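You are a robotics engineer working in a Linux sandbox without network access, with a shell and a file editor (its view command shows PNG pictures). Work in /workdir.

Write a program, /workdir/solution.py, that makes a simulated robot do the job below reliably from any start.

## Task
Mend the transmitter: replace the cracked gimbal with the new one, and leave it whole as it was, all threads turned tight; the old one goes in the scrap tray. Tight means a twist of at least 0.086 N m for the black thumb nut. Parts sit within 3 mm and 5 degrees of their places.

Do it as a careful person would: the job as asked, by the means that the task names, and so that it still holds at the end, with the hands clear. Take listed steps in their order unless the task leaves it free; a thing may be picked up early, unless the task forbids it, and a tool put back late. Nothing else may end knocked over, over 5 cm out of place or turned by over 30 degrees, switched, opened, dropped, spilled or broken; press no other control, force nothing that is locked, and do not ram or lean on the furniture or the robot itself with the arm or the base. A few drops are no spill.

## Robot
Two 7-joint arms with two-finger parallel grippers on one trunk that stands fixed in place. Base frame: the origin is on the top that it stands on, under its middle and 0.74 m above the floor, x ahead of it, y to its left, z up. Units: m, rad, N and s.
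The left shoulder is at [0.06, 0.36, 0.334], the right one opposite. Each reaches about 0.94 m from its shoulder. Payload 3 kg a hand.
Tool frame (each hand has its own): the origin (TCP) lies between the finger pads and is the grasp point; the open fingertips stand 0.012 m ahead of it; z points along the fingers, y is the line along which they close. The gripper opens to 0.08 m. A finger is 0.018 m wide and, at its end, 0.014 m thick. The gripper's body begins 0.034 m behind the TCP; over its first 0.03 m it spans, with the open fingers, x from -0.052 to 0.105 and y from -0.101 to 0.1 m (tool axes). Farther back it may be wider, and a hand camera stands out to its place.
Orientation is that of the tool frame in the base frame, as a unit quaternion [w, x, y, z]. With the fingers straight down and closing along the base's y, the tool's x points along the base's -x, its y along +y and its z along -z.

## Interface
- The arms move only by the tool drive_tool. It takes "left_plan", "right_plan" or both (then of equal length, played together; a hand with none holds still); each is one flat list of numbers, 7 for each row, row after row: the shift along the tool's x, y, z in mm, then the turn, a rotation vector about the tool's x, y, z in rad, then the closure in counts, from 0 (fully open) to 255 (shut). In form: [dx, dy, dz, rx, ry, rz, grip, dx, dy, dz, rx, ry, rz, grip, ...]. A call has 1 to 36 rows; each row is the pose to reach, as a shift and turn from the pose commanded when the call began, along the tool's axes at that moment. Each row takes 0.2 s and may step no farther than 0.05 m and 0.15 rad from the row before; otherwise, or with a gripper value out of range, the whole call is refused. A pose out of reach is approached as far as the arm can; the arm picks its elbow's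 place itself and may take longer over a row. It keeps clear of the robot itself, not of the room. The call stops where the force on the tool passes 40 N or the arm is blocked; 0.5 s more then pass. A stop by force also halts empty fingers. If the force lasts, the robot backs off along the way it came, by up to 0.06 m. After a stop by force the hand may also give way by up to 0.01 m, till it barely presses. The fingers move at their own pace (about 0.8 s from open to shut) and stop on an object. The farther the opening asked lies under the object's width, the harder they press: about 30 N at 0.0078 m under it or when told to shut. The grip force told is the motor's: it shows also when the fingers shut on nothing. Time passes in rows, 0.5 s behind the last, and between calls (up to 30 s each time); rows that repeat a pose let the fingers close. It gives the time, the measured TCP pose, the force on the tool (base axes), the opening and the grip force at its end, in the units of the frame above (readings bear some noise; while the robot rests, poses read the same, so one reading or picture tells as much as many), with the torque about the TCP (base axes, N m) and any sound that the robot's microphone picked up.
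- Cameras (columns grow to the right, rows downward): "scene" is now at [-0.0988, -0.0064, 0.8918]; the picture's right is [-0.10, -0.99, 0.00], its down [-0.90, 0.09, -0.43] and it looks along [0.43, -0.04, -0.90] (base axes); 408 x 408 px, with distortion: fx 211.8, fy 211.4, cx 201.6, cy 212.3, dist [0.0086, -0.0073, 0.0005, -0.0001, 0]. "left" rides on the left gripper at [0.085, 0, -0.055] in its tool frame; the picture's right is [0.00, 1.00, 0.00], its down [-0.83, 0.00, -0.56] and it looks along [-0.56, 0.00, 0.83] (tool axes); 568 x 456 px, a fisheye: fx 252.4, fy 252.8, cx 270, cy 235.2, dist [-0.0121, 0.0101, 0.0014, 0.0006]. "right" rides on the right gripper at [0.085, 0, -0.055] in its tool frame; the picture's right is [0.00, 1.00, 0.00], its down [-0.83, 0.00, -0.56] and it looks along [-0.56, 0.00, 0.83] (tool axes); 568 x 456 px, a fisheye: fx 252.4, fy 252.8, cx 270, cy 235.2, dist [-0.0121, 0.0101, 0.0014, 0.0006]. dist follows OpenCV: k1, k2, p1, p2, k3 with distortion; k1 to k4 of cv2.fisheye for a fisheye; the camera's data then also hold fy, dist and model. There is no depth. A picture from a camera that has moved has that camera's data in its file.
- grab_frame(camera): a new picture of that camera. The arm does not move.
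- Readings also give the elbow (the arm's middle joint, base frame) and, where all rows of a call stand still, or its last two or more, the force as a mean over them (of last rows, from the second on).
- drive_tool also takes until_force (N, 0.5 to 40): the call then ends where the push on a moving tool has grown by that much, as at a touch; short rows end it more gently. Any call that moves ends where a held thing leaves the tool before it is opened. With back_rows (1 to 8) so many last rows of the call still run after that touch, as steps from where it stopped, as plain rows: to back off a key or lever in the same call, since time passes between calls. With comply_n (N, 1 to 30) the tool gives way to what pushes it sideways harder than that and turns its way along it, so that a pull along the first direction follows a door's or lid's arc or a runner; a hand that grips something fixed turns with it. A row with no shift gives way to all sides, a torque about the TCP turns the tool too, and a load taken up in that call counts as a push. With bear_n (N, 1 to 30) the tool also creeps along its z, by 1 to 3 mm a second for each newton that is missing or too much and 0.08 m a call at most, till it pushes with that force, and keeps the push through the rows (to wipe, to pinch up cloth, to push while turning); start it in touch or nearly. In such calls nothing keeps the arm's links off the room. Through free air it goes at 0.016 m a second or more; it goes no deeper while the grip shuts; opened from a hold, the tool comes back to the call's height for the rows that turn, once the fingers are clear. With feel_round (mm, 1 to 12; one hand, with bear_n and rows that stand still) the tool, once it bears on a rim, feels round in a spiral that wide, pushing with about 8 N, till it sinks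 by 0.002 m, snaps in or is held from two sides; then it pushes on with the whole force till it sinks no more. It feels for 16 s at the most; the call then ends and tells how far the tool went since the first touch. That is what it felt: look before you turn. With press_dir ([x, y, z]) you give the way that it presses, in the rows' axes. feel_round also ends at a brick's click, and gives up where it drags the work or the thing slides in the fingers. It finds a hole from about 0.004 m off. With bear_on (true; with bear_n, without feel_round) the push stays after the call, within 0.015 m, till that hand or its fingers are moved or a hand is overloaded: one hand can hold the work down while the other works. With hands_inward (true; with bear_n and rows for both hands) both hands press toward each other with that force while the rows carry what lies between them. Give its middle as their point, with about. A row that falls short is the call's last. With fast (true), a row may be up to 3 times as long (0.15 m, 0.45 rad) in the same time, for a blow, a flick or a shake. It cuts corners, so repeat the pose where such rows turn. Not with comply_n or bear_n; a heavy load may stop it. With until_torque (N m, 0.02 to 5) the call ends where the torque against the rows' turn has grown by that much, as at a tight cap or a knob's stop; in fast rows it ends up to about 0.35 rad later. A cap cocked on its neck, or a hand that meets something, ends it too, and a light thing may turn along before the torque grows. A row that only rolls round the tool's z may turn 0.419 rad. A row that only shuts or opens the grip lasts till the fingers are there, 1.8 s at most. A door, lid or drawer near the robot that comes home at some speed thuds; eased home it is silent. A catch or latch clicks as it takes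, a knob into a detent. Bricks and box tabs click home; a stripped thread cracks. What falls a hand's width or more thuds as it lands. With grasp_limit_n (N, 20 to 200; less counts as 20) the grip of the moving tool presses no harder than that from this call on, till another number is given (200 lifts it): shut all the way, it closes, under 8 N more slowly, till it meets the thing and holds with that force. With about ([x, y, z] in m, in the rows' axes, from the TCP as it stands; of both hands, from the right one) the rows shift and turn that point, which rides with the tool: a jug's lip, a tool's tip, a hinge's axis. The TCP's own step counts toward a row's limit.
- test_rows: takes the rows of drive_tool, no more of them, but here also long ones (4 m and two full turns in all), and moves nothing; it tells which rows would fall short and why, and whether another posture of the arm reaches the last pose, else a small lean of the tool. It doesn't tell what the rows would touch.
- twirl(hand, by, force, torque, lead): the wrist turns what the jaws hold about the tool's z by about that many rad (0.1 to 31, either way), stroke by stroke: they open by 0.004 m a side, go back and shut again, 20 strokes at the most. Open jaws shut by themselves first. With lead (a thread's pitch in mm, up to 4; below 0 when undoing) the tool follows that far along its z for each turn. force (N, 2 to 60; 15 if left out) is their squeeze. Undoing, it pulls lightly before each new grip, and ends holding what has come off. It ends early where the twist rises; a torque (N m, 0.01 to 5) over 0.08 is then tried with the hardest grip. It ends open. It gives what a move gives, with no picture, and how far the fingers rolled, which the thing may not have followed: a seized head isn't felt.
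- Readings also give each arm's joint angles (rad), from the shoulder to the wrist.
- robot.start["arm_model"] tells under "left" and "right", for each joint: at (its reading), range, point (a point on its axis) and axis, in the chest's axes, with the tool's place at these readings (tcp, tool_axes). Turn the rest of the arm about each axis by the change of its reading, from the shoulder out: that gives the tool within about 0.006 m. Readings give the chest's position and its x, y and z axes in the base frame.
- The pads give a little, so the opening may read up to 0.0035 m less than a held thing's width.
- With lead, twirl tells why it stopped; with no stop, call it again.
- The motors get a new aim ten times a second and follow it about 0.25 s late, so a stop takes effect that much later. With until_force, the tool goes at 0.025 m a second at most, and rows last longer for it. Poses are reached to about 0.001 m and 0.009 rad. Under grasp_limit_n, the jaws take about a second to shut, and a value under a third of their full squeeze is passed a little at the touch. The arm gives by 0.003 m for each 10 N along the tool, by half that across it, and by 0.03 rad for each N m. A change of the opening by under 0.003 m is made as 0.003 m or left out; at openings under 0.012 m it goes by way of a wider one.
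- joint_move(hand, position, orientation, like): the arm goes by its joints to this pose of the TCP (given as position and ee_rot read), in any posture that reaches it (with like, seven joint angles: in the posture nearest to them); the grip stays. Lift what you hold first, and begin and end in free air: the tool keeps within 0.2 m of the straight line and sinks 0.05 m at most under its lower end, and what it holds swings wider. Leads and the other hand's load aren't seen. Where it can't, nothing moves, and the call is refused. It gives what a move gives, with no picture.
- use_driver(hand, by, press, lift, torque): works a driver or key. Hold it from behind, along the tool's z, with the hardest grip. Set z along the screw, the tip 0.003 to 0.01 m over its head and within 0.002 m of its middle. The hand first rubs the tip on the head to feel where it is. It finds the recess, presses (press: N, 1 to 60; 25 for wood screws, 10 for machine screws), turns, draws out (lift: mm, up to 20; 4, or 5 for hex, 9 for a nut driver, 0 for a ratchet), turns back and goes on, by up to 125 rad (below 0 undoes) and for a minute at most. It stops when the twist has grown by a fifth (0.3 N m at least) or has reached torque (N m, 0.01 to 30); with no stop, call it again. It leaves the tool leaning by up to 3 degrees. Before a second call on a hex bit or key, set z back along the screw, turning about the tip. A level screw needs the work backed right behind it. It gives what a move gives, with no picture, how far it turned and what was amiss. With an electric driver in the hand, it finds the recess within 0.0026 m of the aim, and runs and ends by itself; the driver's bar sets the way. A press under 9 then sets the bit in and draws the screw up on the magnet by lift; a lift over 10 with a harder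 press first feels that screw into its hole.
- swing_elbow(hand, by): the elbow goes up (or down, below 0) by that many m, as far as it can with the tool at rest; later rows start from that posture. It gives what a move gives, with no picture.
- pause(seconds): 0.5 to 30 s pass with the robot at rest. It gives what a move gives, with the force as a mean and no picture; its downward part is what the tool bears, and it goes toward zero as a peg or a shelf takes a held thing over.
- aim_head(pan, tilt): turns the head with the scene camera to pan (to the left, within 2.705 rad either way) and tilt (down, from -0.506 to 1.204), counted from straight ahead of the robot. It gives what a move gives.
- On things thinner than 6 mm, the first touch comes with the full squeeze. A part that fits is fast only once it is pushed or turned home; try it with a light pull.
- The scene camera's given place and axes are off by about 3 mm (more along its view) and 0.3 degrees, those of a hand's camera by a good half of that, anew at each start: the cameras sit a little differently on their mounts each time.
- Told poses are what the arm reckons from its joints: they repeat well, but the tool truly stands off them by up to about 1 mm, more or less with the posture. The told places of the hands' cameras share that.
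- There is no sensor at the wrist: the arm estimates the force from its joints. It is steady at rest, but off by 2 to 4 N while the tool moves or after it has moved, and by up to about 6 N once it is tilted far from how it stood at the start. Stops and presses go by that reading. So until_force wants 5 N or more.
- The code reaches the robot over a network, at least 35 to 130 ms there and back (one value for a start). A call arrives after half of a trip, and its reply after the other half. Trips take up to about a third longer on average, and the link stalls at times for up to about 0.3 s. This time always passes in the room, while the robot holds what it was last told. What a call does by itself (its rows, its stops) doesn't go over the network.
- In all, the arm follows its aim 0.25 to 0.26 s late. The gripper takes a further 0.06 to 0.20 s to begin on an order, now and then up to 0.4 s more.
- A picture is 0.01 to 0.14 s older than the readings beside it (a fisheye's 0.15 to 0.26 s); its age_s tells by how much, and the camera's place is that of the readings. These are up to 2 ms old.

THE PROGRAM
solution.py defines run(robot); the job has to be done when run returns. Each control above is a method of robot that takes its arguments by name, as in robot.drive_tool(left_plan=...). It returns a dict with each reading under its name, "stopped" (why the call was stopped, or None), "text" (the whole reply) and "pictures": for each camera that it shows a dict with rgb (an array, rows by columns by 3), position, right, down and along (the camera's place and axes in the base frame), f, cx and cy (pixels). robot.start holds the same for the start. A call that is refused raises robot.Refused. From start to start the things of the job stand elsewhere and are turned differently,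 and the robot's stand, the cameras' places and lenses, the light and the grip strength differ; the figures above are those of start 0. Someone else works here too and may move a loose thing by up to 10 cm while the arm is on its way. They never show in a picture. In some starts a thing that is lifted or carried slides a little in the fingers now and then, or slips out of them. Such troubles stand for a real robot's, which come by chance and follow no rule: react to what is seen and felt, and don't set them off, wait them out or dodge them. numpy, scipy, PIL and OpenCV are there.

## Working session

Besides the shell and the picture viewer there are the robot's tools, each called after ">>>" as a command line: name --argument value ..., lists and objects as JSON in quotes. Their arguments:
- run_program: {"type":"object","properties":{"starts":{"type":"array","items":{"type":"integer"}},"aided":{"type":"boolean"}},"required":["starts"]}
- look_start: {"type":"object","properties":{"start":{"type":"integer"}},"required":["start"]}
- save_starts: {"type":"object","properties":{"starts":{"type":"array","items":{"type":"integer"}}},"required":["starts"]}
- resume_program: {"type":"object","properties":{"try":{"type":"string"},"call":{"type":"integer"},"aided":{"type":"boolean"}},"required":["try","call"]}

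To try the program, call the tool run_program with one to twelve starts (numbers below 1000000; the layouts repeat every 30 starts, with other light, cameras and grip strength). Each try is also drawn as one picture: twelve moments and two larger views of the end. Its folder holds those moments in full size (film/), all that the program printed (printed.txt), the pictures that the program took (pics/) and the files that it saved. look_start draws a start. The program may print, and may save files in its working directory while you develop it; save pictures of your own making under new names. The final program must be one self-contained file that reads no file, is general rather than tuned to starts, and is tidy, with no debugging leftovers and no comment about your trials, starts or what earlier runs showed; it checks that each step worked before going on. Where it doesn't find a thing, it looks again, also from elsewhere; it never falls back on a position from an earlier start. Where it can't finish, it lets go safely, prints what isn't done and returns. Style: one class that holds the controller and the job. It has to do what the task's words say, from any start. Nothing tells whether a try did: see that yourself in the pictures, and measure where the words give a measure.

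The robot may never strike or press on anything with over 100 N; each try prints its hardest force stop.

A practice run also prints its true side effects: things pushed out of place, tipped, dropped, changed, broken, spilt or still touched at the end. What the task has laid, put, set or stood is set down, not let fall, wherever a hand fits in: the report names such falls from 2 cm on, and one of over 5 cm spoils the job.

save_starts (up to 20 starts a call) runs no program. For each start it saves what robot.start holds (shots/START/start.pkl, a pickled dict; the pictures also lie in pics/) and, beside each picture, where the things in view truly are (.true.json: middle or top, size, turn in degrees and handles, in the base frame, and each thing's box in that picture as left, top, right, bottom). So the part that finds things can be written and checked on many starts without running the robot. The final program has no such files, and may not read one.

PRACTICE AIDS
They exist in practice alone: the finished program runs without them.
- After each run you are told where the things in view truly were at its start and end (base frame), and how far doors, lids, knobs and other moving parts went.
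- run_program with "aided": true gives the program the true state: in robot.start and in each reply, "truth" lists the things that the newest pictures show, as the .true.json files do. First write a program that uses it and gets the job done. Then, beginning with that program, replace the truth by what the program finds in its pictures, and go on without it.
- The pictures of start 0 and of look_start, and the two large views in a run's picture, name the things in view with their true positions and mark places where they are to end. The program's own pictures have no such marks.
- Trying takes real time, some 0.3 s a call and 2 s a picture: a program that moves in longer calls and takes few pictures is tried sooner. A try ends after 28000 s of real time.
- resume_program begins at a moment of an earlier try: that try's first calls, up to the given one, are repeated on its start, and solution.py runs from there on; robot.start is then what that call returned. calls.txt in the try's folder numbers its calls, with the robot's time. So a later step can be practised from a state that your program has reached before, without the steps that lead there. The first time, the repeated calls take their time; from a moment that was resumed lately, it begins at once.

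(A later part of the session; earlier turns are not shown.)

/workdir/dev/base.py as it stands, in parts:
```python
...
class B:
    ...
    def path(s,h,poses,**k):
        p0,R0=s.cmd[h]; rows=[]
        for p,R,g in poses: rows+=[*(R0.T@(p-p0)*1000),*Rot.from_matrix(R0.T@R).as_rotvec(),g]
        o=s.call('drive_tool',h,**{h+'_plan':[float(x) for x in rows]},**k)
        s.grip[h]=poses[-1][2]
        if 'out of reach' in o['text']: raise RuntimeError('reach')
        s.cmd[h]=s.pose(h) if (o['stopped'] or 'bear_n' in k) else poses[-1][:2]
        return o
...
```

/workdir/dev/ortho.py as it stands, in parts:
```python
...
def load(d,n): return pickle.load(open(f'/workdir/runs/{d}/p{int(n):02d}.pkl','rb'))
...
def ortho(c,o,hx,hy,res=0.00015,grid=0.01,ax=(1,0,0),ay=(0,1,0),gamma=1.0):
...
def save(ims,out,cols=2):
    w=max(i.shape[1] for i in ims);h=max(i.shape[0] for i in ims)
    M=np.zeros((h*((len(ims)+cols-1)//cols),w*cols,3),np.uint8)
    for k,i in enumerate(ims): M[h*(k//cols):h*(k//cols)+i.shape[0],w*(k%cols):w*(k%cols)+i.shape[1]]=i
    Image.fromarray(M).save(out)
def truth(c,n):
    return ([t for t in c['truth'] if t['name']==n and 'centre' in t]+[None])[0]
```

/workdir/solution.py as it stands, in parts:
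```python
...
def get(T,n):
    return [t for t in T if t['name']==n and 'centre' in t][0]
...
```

View /workdir/pics/a.png

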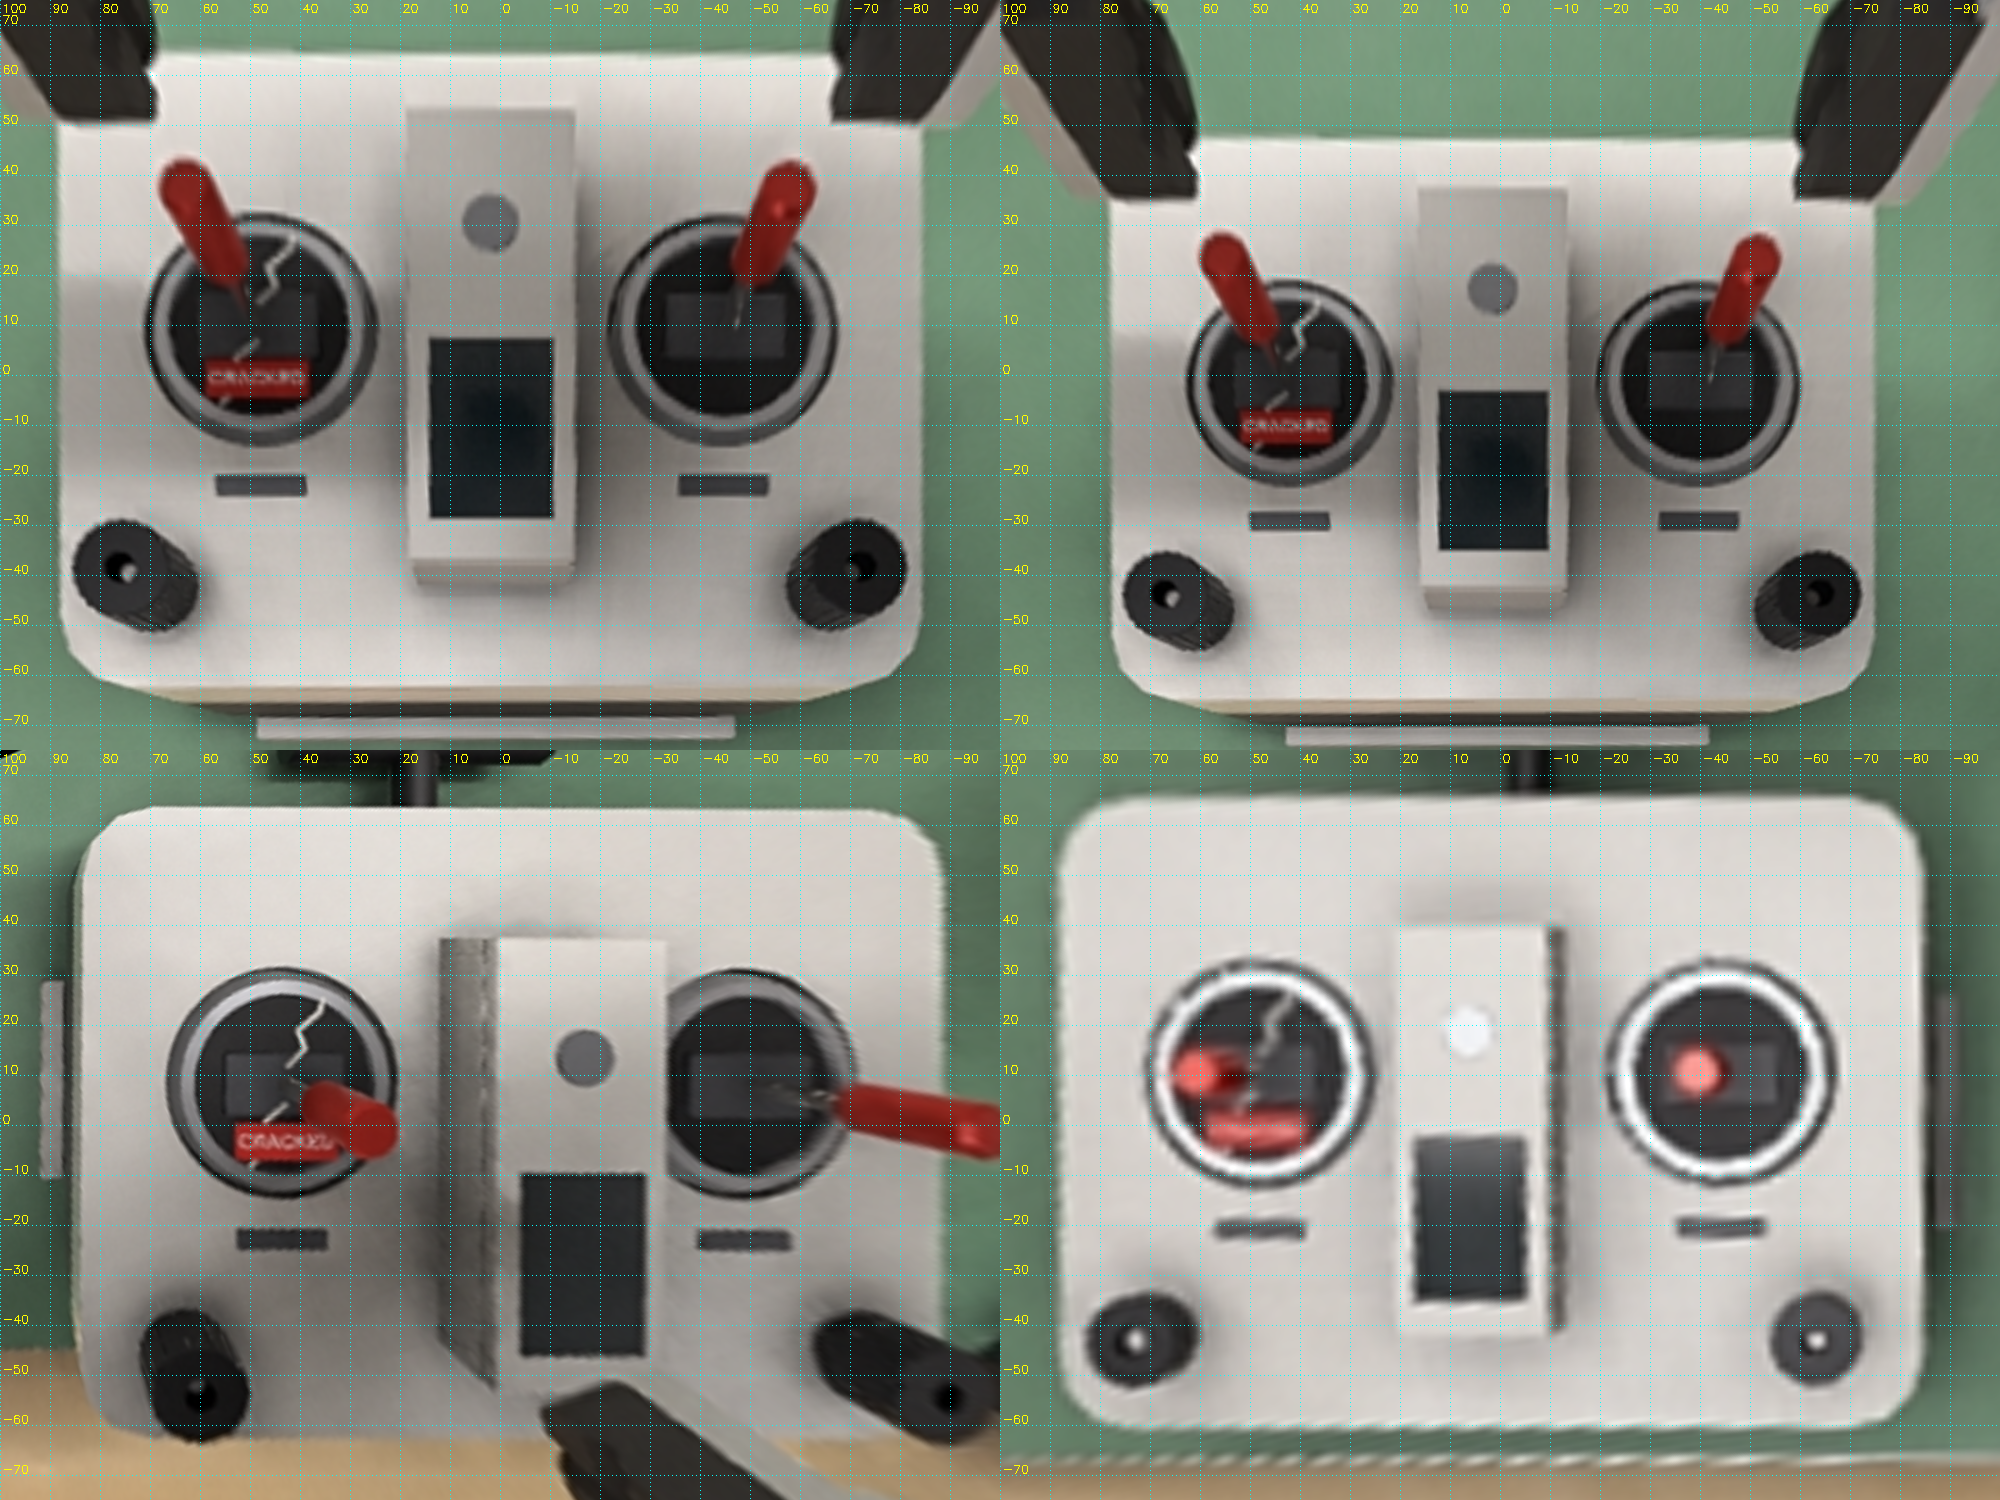

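```bash
cd /workdir && python - <<'E'
import sys; sys.path.insert(0,'dev')
from ortho import *
c=load('008_start2',12); print([ (t['name'],t.get('centre'),t.get('size'),t.get('yaw'),t.get('foot_top_z')) for t in c['truth']])
T=np.array([0.22,0.03,0])
g=truth(c,'right gimbal')['centre']; T=np.array([g[0]-0.008,g[1]+0.046,0]); print(T)
c2=load('007_start2',20)
c3=load('008_start2',5); print([ (t['name'],t.get('centre'),t.get('size'),t.get('yaw'),t.get('foot_top_z')) for t in c3['truth']])
K=[t for t in c3['truth'] if 'clamp' in t['name']][0]['centre']
save([ortho(c,T+[0,0,0.018],0.075,0.1,0.0002,gamma=.6),ortho(c,T+[0,0,0.034],0.075,0.1,0.0002,gamma=.6),ortho(c2,T+[0,0,0.052],0.075,0.1,0.0002,gamma=.6),ortho(c3,[K[0],K[1],0.012],0.075,0.1,0.0002)],'pics/a.png')
E
```

```text
[('new gimbal', [0.219, -0.17, 0.042], [0.05, 0.05, 0.063], 117.0, [0.01, 0.073]), ('right gimbal', [0.277, 0.034, 0.048], [0.05, 0.05, 0.063], -90.0, [0.016, 0.079]), ('gimbal clamp', [0.405, 0.2, 0.017], [0.15, 0.056, 0.014], -90.0, [0.01, 0.024]), ('white face shell', [0.307, 0.28, 0.026], [0.172, 0.126, 0.031], -90.0, [0.01, 0.041]), ('black thumb nut', [0.41, -0.055, 0.016], [0.017, 0.017, 0.012], 114.0, [0.01, 0.022]), ('black thumb nut', [0.36, -0.055, 0.016], [0.017, 0.017, 0.012], 67.0, [0.01, 0.022]), ('cracked gimbal', [0.336, -0.16, 0.046], [0.05, 0.05, 0.063], -90.0, [0.014, 0.077]), ('scrap tray', None, [0.09, 0.09], 90.0, None), ('green repair board', [0.315, 0.08, 0.01], [0.6, 0.25, 0.02], -90.0, [0.0, 0.02]), ('transmitter lower shell', [0.283, 0.079, 0.036], [0.172, 0.154, 0.051], -90.0, [0.01, 0.061]), ('transmitter leaflet', [0.586, 0.018, 0.133], [0.42, 0.193, 0.265], -95.0, [0.0, 0.265]), ('scrap tray', [0.336, -0.16, 0.024], [0.1, 0.1, 0.028], -90.0, [0.01, 0.038]), ('cell holder',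 [0.26, 0.67, 0.055], [0.142, 0.053, 0.101], -90.0, [0.004, 0.105]), ('lithium cell', [0.331, 0.837, 0.039], [0.021, 0.021, 0.07], 90.0, [0.004, 0.074]), ('blue pack lid', [0.327, 0.485, 0.017], [0.142, 0.053, 0.034], -90.0, [0.0, 0.034]), ('battery pack leaflet', [0.554, 0.67, 0.133], [0.42, 0.193, 0.265], -90.0, [0.0, 0.265])]
[0.269 0.08  0.   ]
[('right gimbal', [0.277, 0.034, 0.048], [0.05, 0.05, 0.063], -90.0, [0.016, 0.079]), ('gimbal clamp', [0.405, 0.2, 0.017], [0.15, 0.056, 0.014], -90.0, [0.01, 0.024]), ('white face shell', [0.307, 0.28, 0.026], [0.172, 0.126, 0.031], -90.0, [0.01, 0.041]), ('black thumb nut', [0.41, -0.055, 0.016], [0.017, 0.017, 0.012], 114.0, [0.01, 0.022]), ('black thumb nut', [0.36, -0.055, 0.016], [0.017, 0.017, 0.012], 67.0, [0.01, 0.022]), ('cracked gimbal', [0.277, 0.126, 0.048], [0.05, 0.05, 0.063], -90.0, [0.016, 0.079]), ('scrap tray', None, [0.09, 0.09], 90.0, None), ('green repair board', [0.315, 0.08, 0.01], [0.6, 0.25, 0.02], -90.0, [0.0, 0.02]), ('transmitter lower shell', [0.283, 0.079, 0.036], [0.172, 0.154, 0.051], -90.0, [0.01, 0.061]), ('transmitter leaflet', [0.586, 0.018, 0.133], [0.42, 0.193, 0.265], -95.0, [0.0, 0.265]), ('orange fuse', [0.397, 0.495, 0.02], [0.029, 0.009, 0.033], -90.0, [0.003, 0.036]), ('blue pack lid', [0.327, 0.485, 0.017], [0.142, 0.053, 0.034], -90.0, [0.0, 0.034]), ('grey cell spacer', [0.24, 0.485, 0.01], [0.142, 0.053, 0.02], -90.0, [0.0, 0.02]), ('cell holder', [0.26, 0.67, 0.055], [0.142, 0.053, 0.101], -90.0, [0.004, 0.105]), ('lithium cell', [0.331, 0.837, 0.039], [0.021, 0.021, 0.07], 90.0, [0.004, 0.074]), ('battery pack leaflet', [0.554, 0.67, 0.133], [0.42, 0.193, 0.265], -90.0, [0.0, 0.265])]
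```

View /workdir/pics/a.png

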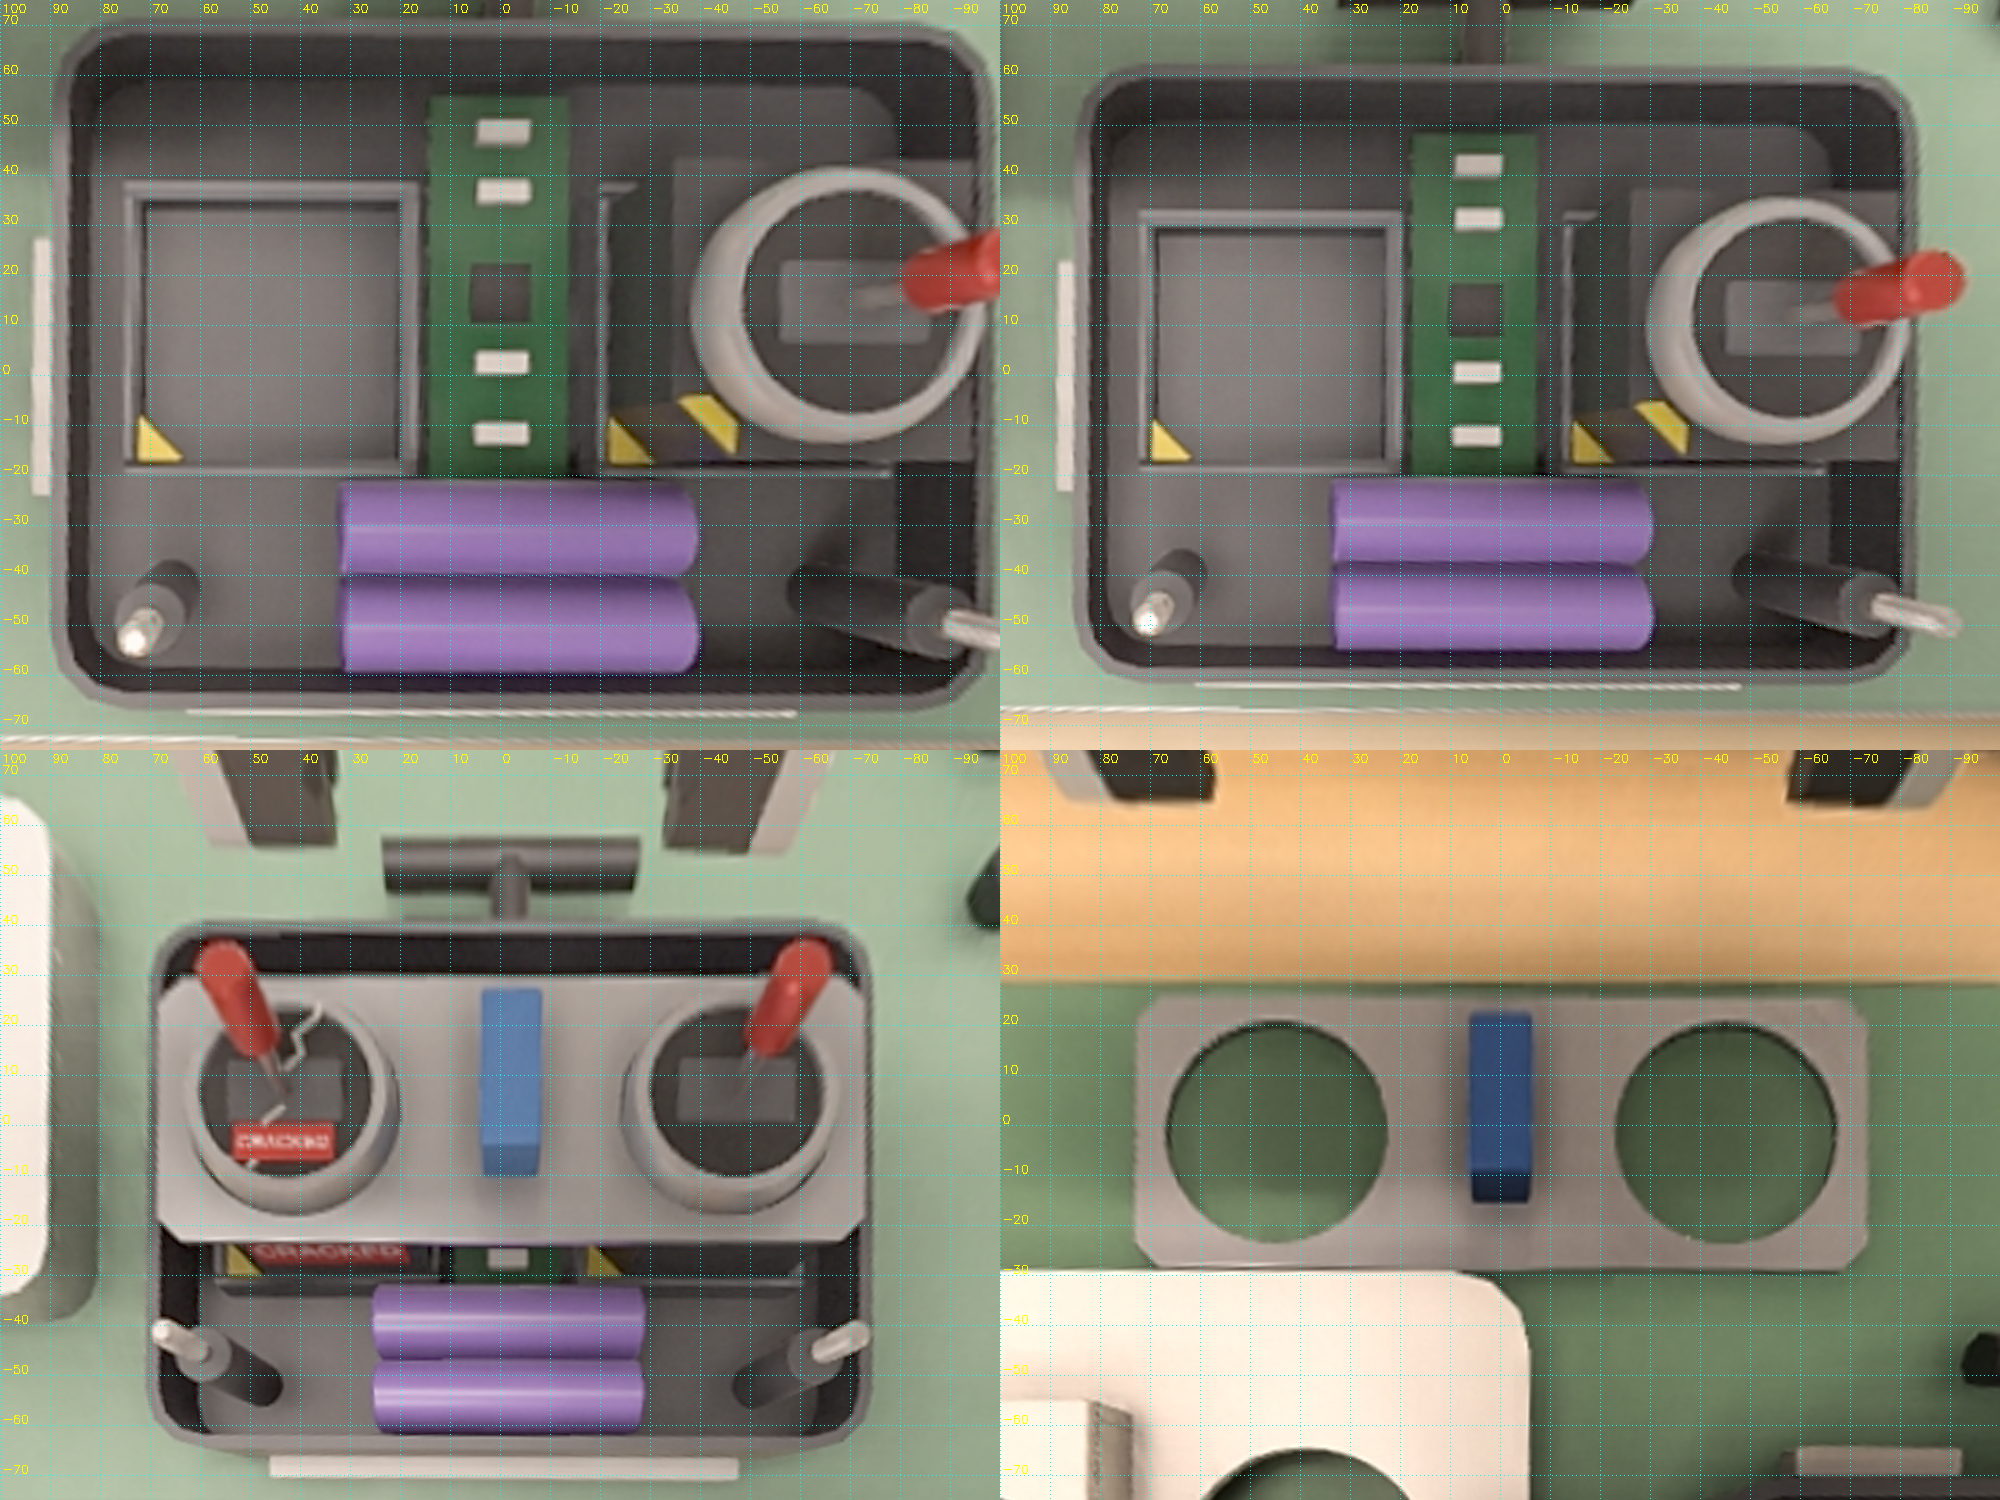

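```bash
cd /workdir && python - <<'E'
import sys; sys.path.insert(0,'dev')
from ortho import *
from scipy.spatial.transform import Rotation as Rot
ims=[]
for d,n in (('011_start3',3),('011_start5',3),('011_start7',5),('011_start9',2),('008_start2',5),('011_start19',6)):
    c=load(d,n); h=c['hand']; r=c['read']; q=r[h+'_ee_rot']; R=Rot.from_quat([*q[1:],q[0]]).as_matrix(); p=np.array(r[h+'_position'])
    print(r[h+'_finger_gap'],R.T@(c['position']-p),q)
    ims.append(ortho(c,p+R@[0.009,0,-0.015],0.035,0.08,0.00016,ax=-R[:,2],ay=R[:,1],gamma=0.7))
save(ims,'pics/a.png')
E
```

```text
0.0801 [ 0.08547842 -0.00112158 -0.05538079] [0.001, 0.707, -0.707, 0.0]
0.08 [ 0.08367827  0.00035191 -0.05558159] [0.001, 0.709, -0.705, 0.0]
0.0801 [ 0.08429459 -0.00053096 -0.05371406] [-0.002, 0.424, 0.906, 0.004]
0.0801 [ 0.086       0.0005894  -0.05530129] [0.0, 0.0, 1.0, -0.001]
0.0612 [ 0.08471063  0.0013     -0.05523069] [-0.001, 0.0, 1.0, 0.0]
0.0799 [ 0.08473228  0.00104749 -0.05423913] [0.001, 0.573, 0.82, 0.001]
```

View /workdir/pics/a.png

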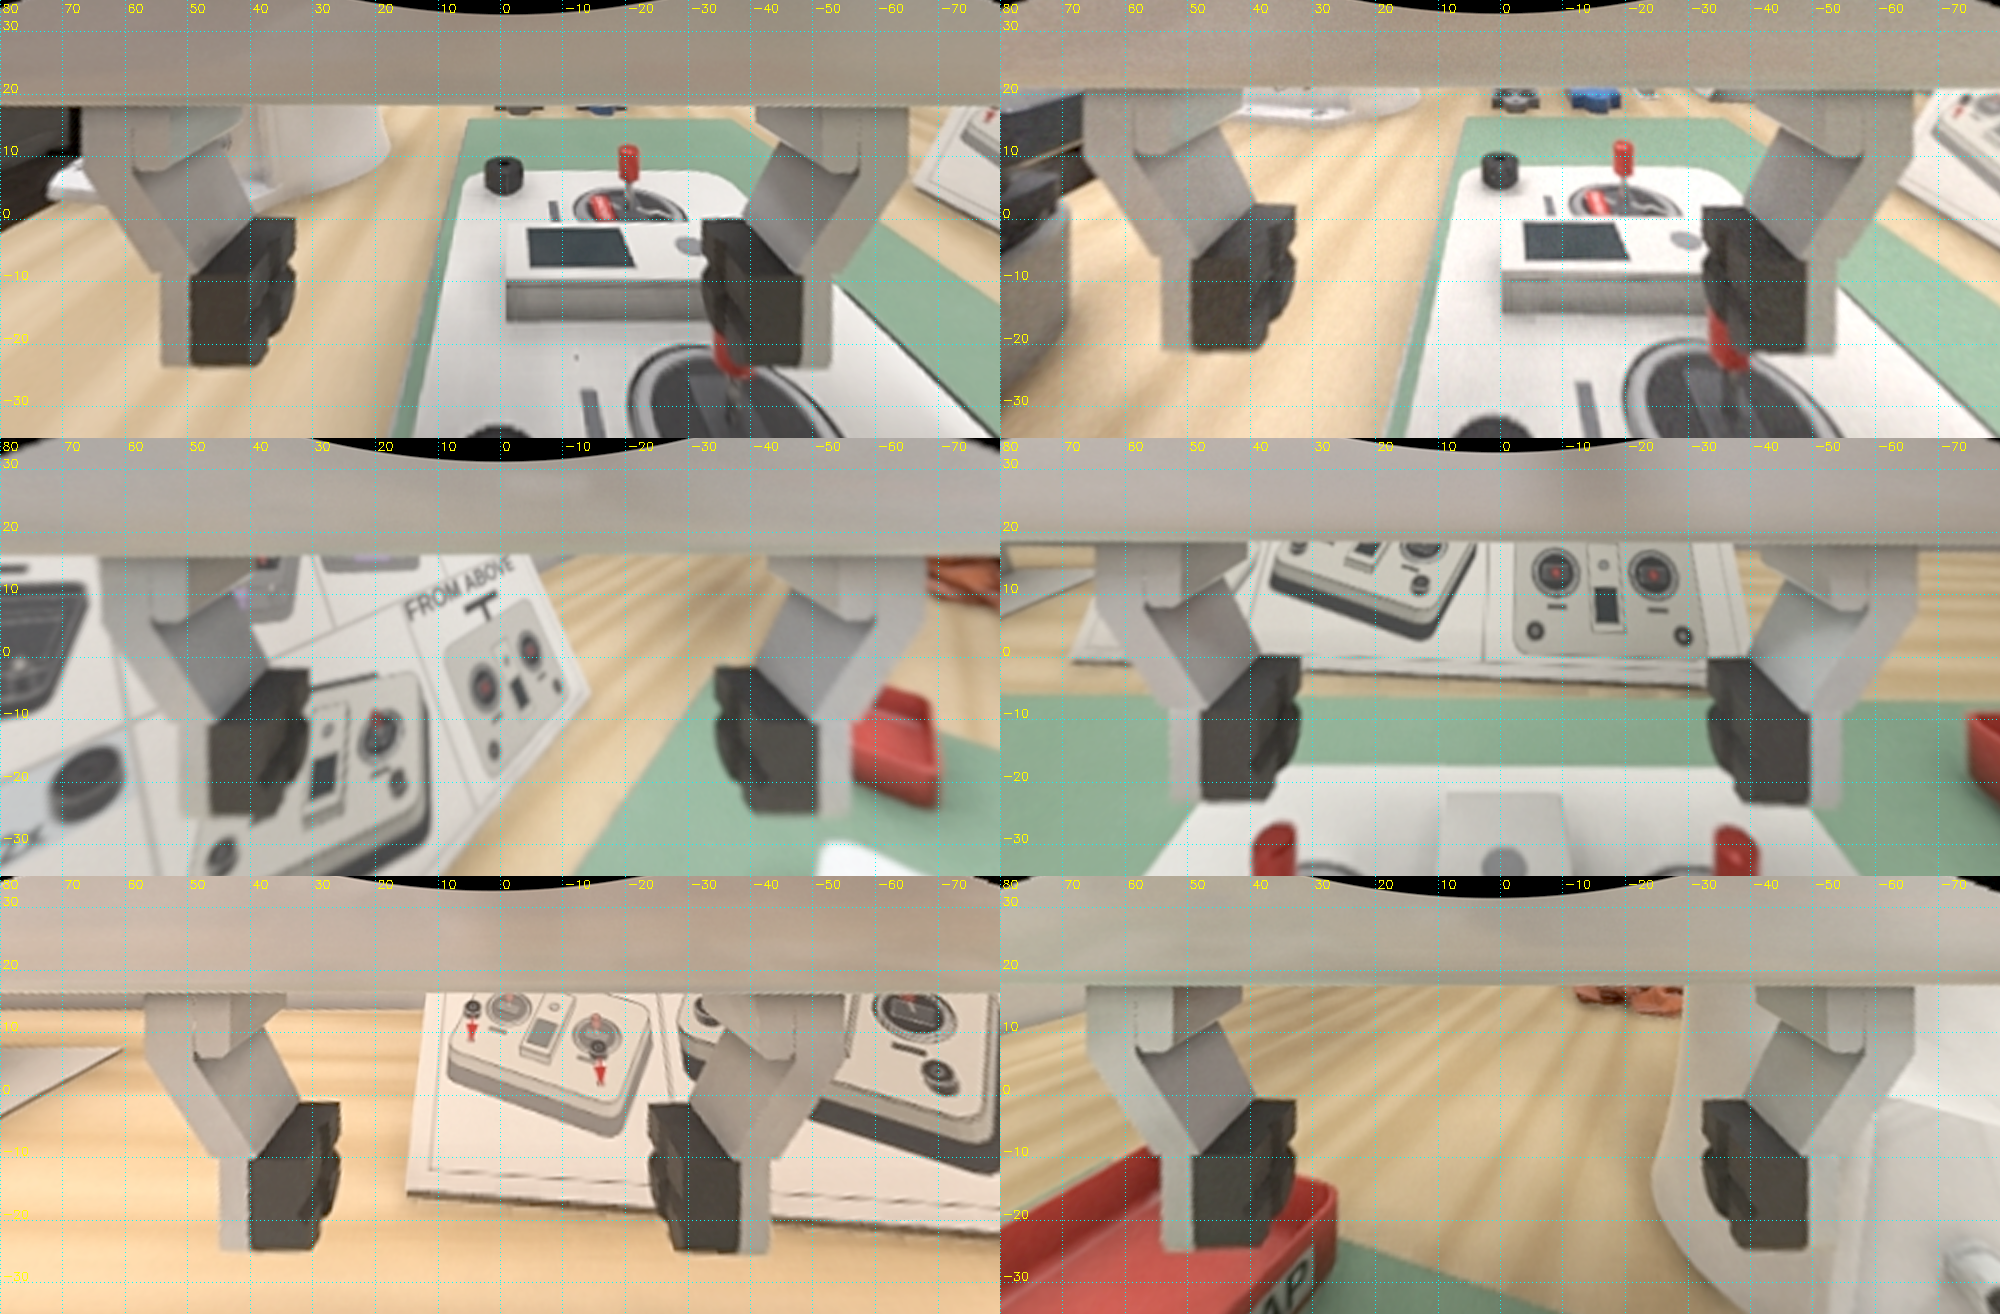

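```bash
cd /workdir && cat > dev/vis.py <<'E'
from types import SimpleNamespace as Record

import cv2
import numpy as np
from numpy.linalg import inv, norm
from scipy.spatial.transform import Rotation

UP = np.array([0.0, 0.0, 1.0])

def pose(x=0.0, y=0.0, z=0.0, yaw=0.0, lean=(0.0, 0.0)):
    T = np.eye(4)
    T[:3, :3] = (Rotation.from_rotvec([*lean, 0], degrees=True) * Rotation.from_rotvec(yaw * UP, degrees=True)).as_matrix()
    T[:3, 3] = x, y, z
    return T

def apply(T, points):
    return np.asarray(points) @ T[:3, :3].T + T[:3, 3]

def yaw_of(T):
    return np.degrees(np.arctan2(T[1, 0] - T[0, 1], T[0, 0] + T[1, 1]))

def tilt_of(T):
    return np.degrees(np.arccos(np.clip(T[2, 2], -1, 1)))

LIGHT = np.full(3, 1 / 3)
DARK = -LIGHT
RED = np.array([1, -0.7, -0.3])
GREEN = np.array([-1.2, 1.6, -0.4])
BLUE = np.array([-1, 0, 1])
YELLOW = np.array([0.6, 0.6, -0.7])
ANY = np.zeros(3)

def edges(points, along, colour, wall=0):
    points, along = np.array(points, float), np.array(along, float)
    along = along / norm(along, axis=-1, keepdims=True)
    return np.column_stack([points, *(np.broadcast_to(v, (len(points), np.shape(v)[-1])) for v in (along, colour, [wall]))])

def line(a, b, colour, wall=0, step=3.0):
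    a, b = np.array(a, float), np.array(b, float)
    share = np.linspace(0, 1, 2 + max(1, int(norm(b - a) / step)))[1:-1, None]
    return edges(a + share * (b - a), b - a, colour, wall)

def polygon(corners, z, colour, wall=0, step=3.0):
    return np.vstack([line([*a, z], [*b, z], colour, wall, step) for a, b in zip(corners, np.roll(corners, -1, axis=0))])

def box(x, y, z, half_x, half_y, colour, wall=0, step=3.0, corner=0):
    rim = polygon([x, y] + np.array([[1, -1], [1, 1], [-1, 1], [-1, -1]]) * [half_x, half_y], z, colour, wall, step)
    return rim[(abs(rim[:, :2] - [x, y]) < [half_x - corner, half_y - corner]).any(axis=1)]

def disc(x, y, z, radius, colour, wall=0, count=32):
    a = np.linspace(0, 2 * np.pi, count, endpoint=False)
    out = np.column_stack([np.cos(a), np.sin(a), 0 * a])
    return edges([x, y, z] + radius * out, np.cross(UP, out), colour, wall)

def project(view, points):
    q = (points - view.eye[:3, 3]) @ view.eye[:3, :3]
    r = np.hypot(q[..., 0], q[..., 1]) + 1e-9
    angle = np.arctan2(r, q[..., 2])
    bent = angle * np.polyval([*view.dist[::-1], 1], angle ** 2)
    return view.centre + view.focal * q[..., :2] * (bent / r)[..., None]

def sample(image, pixels):
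    flat = pixels.reshape(len(pixels), -1, 2).astype(np.float32)
    return cv2.remap(image, flat, None, cv2.INTER_LINEAR).reshape(pixels.shape[:-1] + image.shape[2:])

def outline(view, model, T):
    """Edge points of a model in the base frame, their pixels and the outward direction in the picture."""
    facing = (np.cross(model[:, 3:6], UP) * (apply(inv(T), view.eye[:3, 3]) - model[:, :3])).sum(axis=1) > 0
    points = apply(T, model[:, :3] - (facing * model[:, 9])[:, None] * UP)
    pixels = project(view, points)
    along = project(view, points + 0.2 * model[:, 3:6] @ T[:3, :3].T) - pixels
    return points, pixels, along[:, ::-1] * [-1, 1] / (norm(along, axis=1, keepdims=True) + 1e-9)

def fit(view, model, guess, slack, spans=(7, 4, 2.5, 2), debug=None):
    T, total = guess.copy(), np.zeros(6)
    stiffness = 1 / (np.array(slack, float) * [1, 1, 1, *np.radians([1, 1, 1])]) ** 2
    for span in spans:
        points, pixels, out = outline(view, model, T)
        steps = np.arange(-span - 1.5, span + 1.6, 0.5)
        track = pixels[:, None] + out[:, None] * steps[:, None]
        rgb = sample(view.rgb, track)
        drop = rgb[:, :-4] - rgb[:, 4:]
        drop = np.where(model[:, 6:9].any(axis=1)[:, None], (drop * model[:, None, 6:9]).sum(axis=2), 0.6 * norm(drop, axis=2))
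        seen = sample(view.clear, pixels) > 0.9
        drop = drop * (sample(view.clear, track[:, 2:-2]) > 0.5)
        middle = drop[:, 1:-1]
        peaks = middle * (middle >= drop[:, :-2]) * (middle >= drop[:, 2:])
        best = np.argmax(peaks * np.exp(-0.5 * (steps[3:-3] / span) ** 2), axis=1)
        row = np.arange(len(model))
        before, peak, after = (drop[row, best + k] for k in range(3))
        offset = steps[3 + best] + np.clip(0.25 * (after - before) / (2 * peak - before - after + 1e-6), -0.25, 0.25)
        trust = seen * np.clip((peaks[row, best] - 5) / 15, 0, 1)
        shifts = np.stack([((project(view, points + 0.1 * e) - pixels) * out).sum(axis=1) / 0.1 for e in np.eye(3)], axis=1)
        J = np.hstack([shifts, np.cross(points - T[:3, 3], shifts)])
        change = np.zeros(6)
        for scale in (span, span / 2, span / 4, span / 4):
            weight = trust / (1 + ((offset - J @ change) / scale) ** 2) ** 2
            change = np.linalg.solve((J.T * weight) @ J + np.diag(stiffness), (J.T * weight) @ offset - stiffness * total)
        total += change
        T[:3, :3] = Rotation.from_rotvec(change[3:]).as_matrix() @ T[:3, :3]
        T[:3, 3] += change[:3]
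    res = offset - J @ change
    if debug is not None:
        debug.update(res=res, weight=weight, trust=trust, seen=seen, pixels=pixels + out * (J @ change)[:, None], out=out, shifts=shifts, J=J, T=T)
    return T, (trust * (abs(res) < 1)).sum() / max(seen.sum(), 0.6 * len(model))
E
cat > dev/util.py <<'E'
import sys,pickle,glob,json
sys.path.insert(0,'/workdir/dev')
from vis import *
from ortho import load,save,truth
from PIL import Image
np.set_printoptions(precision=2,suppress=True,linewidth=190)
FLIP=np.diag([-1.,1,-1])
def hand_pose(r,h):
    q=r[h+'_ee_rot']; T=np.eye(4); T[:3,:3]=Rotation.from_quat([*q[1:],q[0]]).as_matrix()@FLIP; T[:3,3]=np.array(r[h+'_position'])*1000; return T
def mkview(c,h=None,r=None):
    h=h or c['hand']; r=r or c['read']
    eye=np.eye(4); eye[:3,:3]=np.array([c['right'],c['down'],c['along']]).T; eye[:3,3]=np.array(c['position'])*1000
    clear=np.zeros(c['rgb'].shape[:2],np.float32); cv2.circle(clear,(int(c['cx']),int(c['cy'])),275,1,-1)
    return Record(rgb=cv2.GaussianBlur(c['rgb'].astype(np.float32),(0,0),0.7),eye=eye,focal=np.array([c['f'],c['fy']]),centre=np.array([c['cx'],c['cy']]),dist=np.array(c['dist']),clear=clear,hand=hand_pose(r,h),gap=r[h+'_finger_gap']*1000,h=h)
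def draw(view,dbgs,scale=3,pad=25,gamma=0.7):
    px=np.vstack([d['pixels'] for d in dbgs]); lo=np.clip(px.min(0)-pad,0,[540,430]).astype(int); hi=np.clip(px.max(0)+pad,lo+10,[567,455]).astype(int)
    im=(255*(view.rgb[lo[1]:hi[1],lo[0]:hi[0]].clip(0,255)/255)**gamma).astype(np.uint8)
    im=cv2.resize(im,None,fx=scale,fy=scale,interpolation=cv2.INTER_CUBIC)
    for d in dbgs:
        for p,w,s,r in zip(d['pixels'],d['trust'],d['seen'],d['res']):
            q=((p-lo+0.5)*scale-0.5).round().astype(int)
            cv2.circle(im,(int(q[0]),int(q[1])),1,(0,0,255) if not s else (0,255,0) if w>0.5 and abs(r)<1 else (255,0,255),-1)
    return im[::-1,::-1].copy()
def show(T): return np.r_[T[:3,3],yaw_of(T),np.degrees(T[:2,2])]
E
cat > dev/t1.py <<'E'
from util import *
def pads(gap,t=8.3,top=6,tip=-9,f=9):
    y=gap/2+t; out=[]
    for s in (1,-1):
        pts=[(f-2,s*y,top),(-f,s*y,top),(-f,s*y,tip),(-f,s*(y-8),tip)][::s]
        out+=[line(a,b,DARK,step=1.5) for a,b in zip(pts,pts[1:])]
    return np.vstack(out)
if __name__=='__main__':
  A=[];ims=[];R=[]
  for k in range(30):
    s=pickle.load(open(f'shots/{k}/start.pkl','rb'))
    for h in ('left','right'):
        v=mkview(s['pictures'][h],h,s); d={}
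        T,q=fit(v,pads(80),v.hand,[5,5,5,.01,.01,.01],spans=(14,10,6,3,2),debug=d)
        A.append([*(inv(v.hand)@T)[:3,3],q]); R.append(d['res'])
        if k<6: ims.append(draw(v,[d]))
  A=np.array(A); print(A[:,3].min(),A.mean(0),A.std(0)); print(np.median(R,0)); print(np.std(R,0)); print(np.cov(A[:,:3].T))
  save(ims,'pics/a.png',2)
E
python dev/t1.py
```

```text
0.68 [-1.7  -0.15 -0.64  0.79] [1.66 1.18 1.84 0.03]
[-0.03 -0.04 -0.05 -0.03  0.    0.02  0.02  0.    0.08  0.66  0.13  0.09  0.06  0.04  0.03 -0.02 -0.06 -0.08 -0.12 -0.8  -2.24 -2.22 -2.29 -2.29 -2.32 -2.29 -2.23 -2.27 -2.18 -2.2  -0.72
 -0.09 -0.02  0.02  0.    0.1   0.11  0.07  0.06  0.09  0.58 -0.   -0.05 -0.05 -0.04 -0.04 -0.01 -0.01 -0.03 -0.04]
[0.11 0.13 0.11 0.14 0.14 0.15 0.15 0.16 0.19 0.35 0.15 0.15 0.17 0.16 0.12 0.14 0.11 0.13 0.16 0.46 0.6  0.67 0.61 0.91 0.93 1.29 1.46 0.9  1.22 0.96 0.5  0.14 0.14 0.16 0.15 0.15 0.18
 0.19 0.18 0.19 0.4  0.28 0.23 0.21 0.24 0.23 0.21 0.19 0.19 0.2 ]
[[ 2.81  0.03 -1.21]
 [ 0.03  1.43  0.41]
 [-1.21  0.41  3.43]]
```

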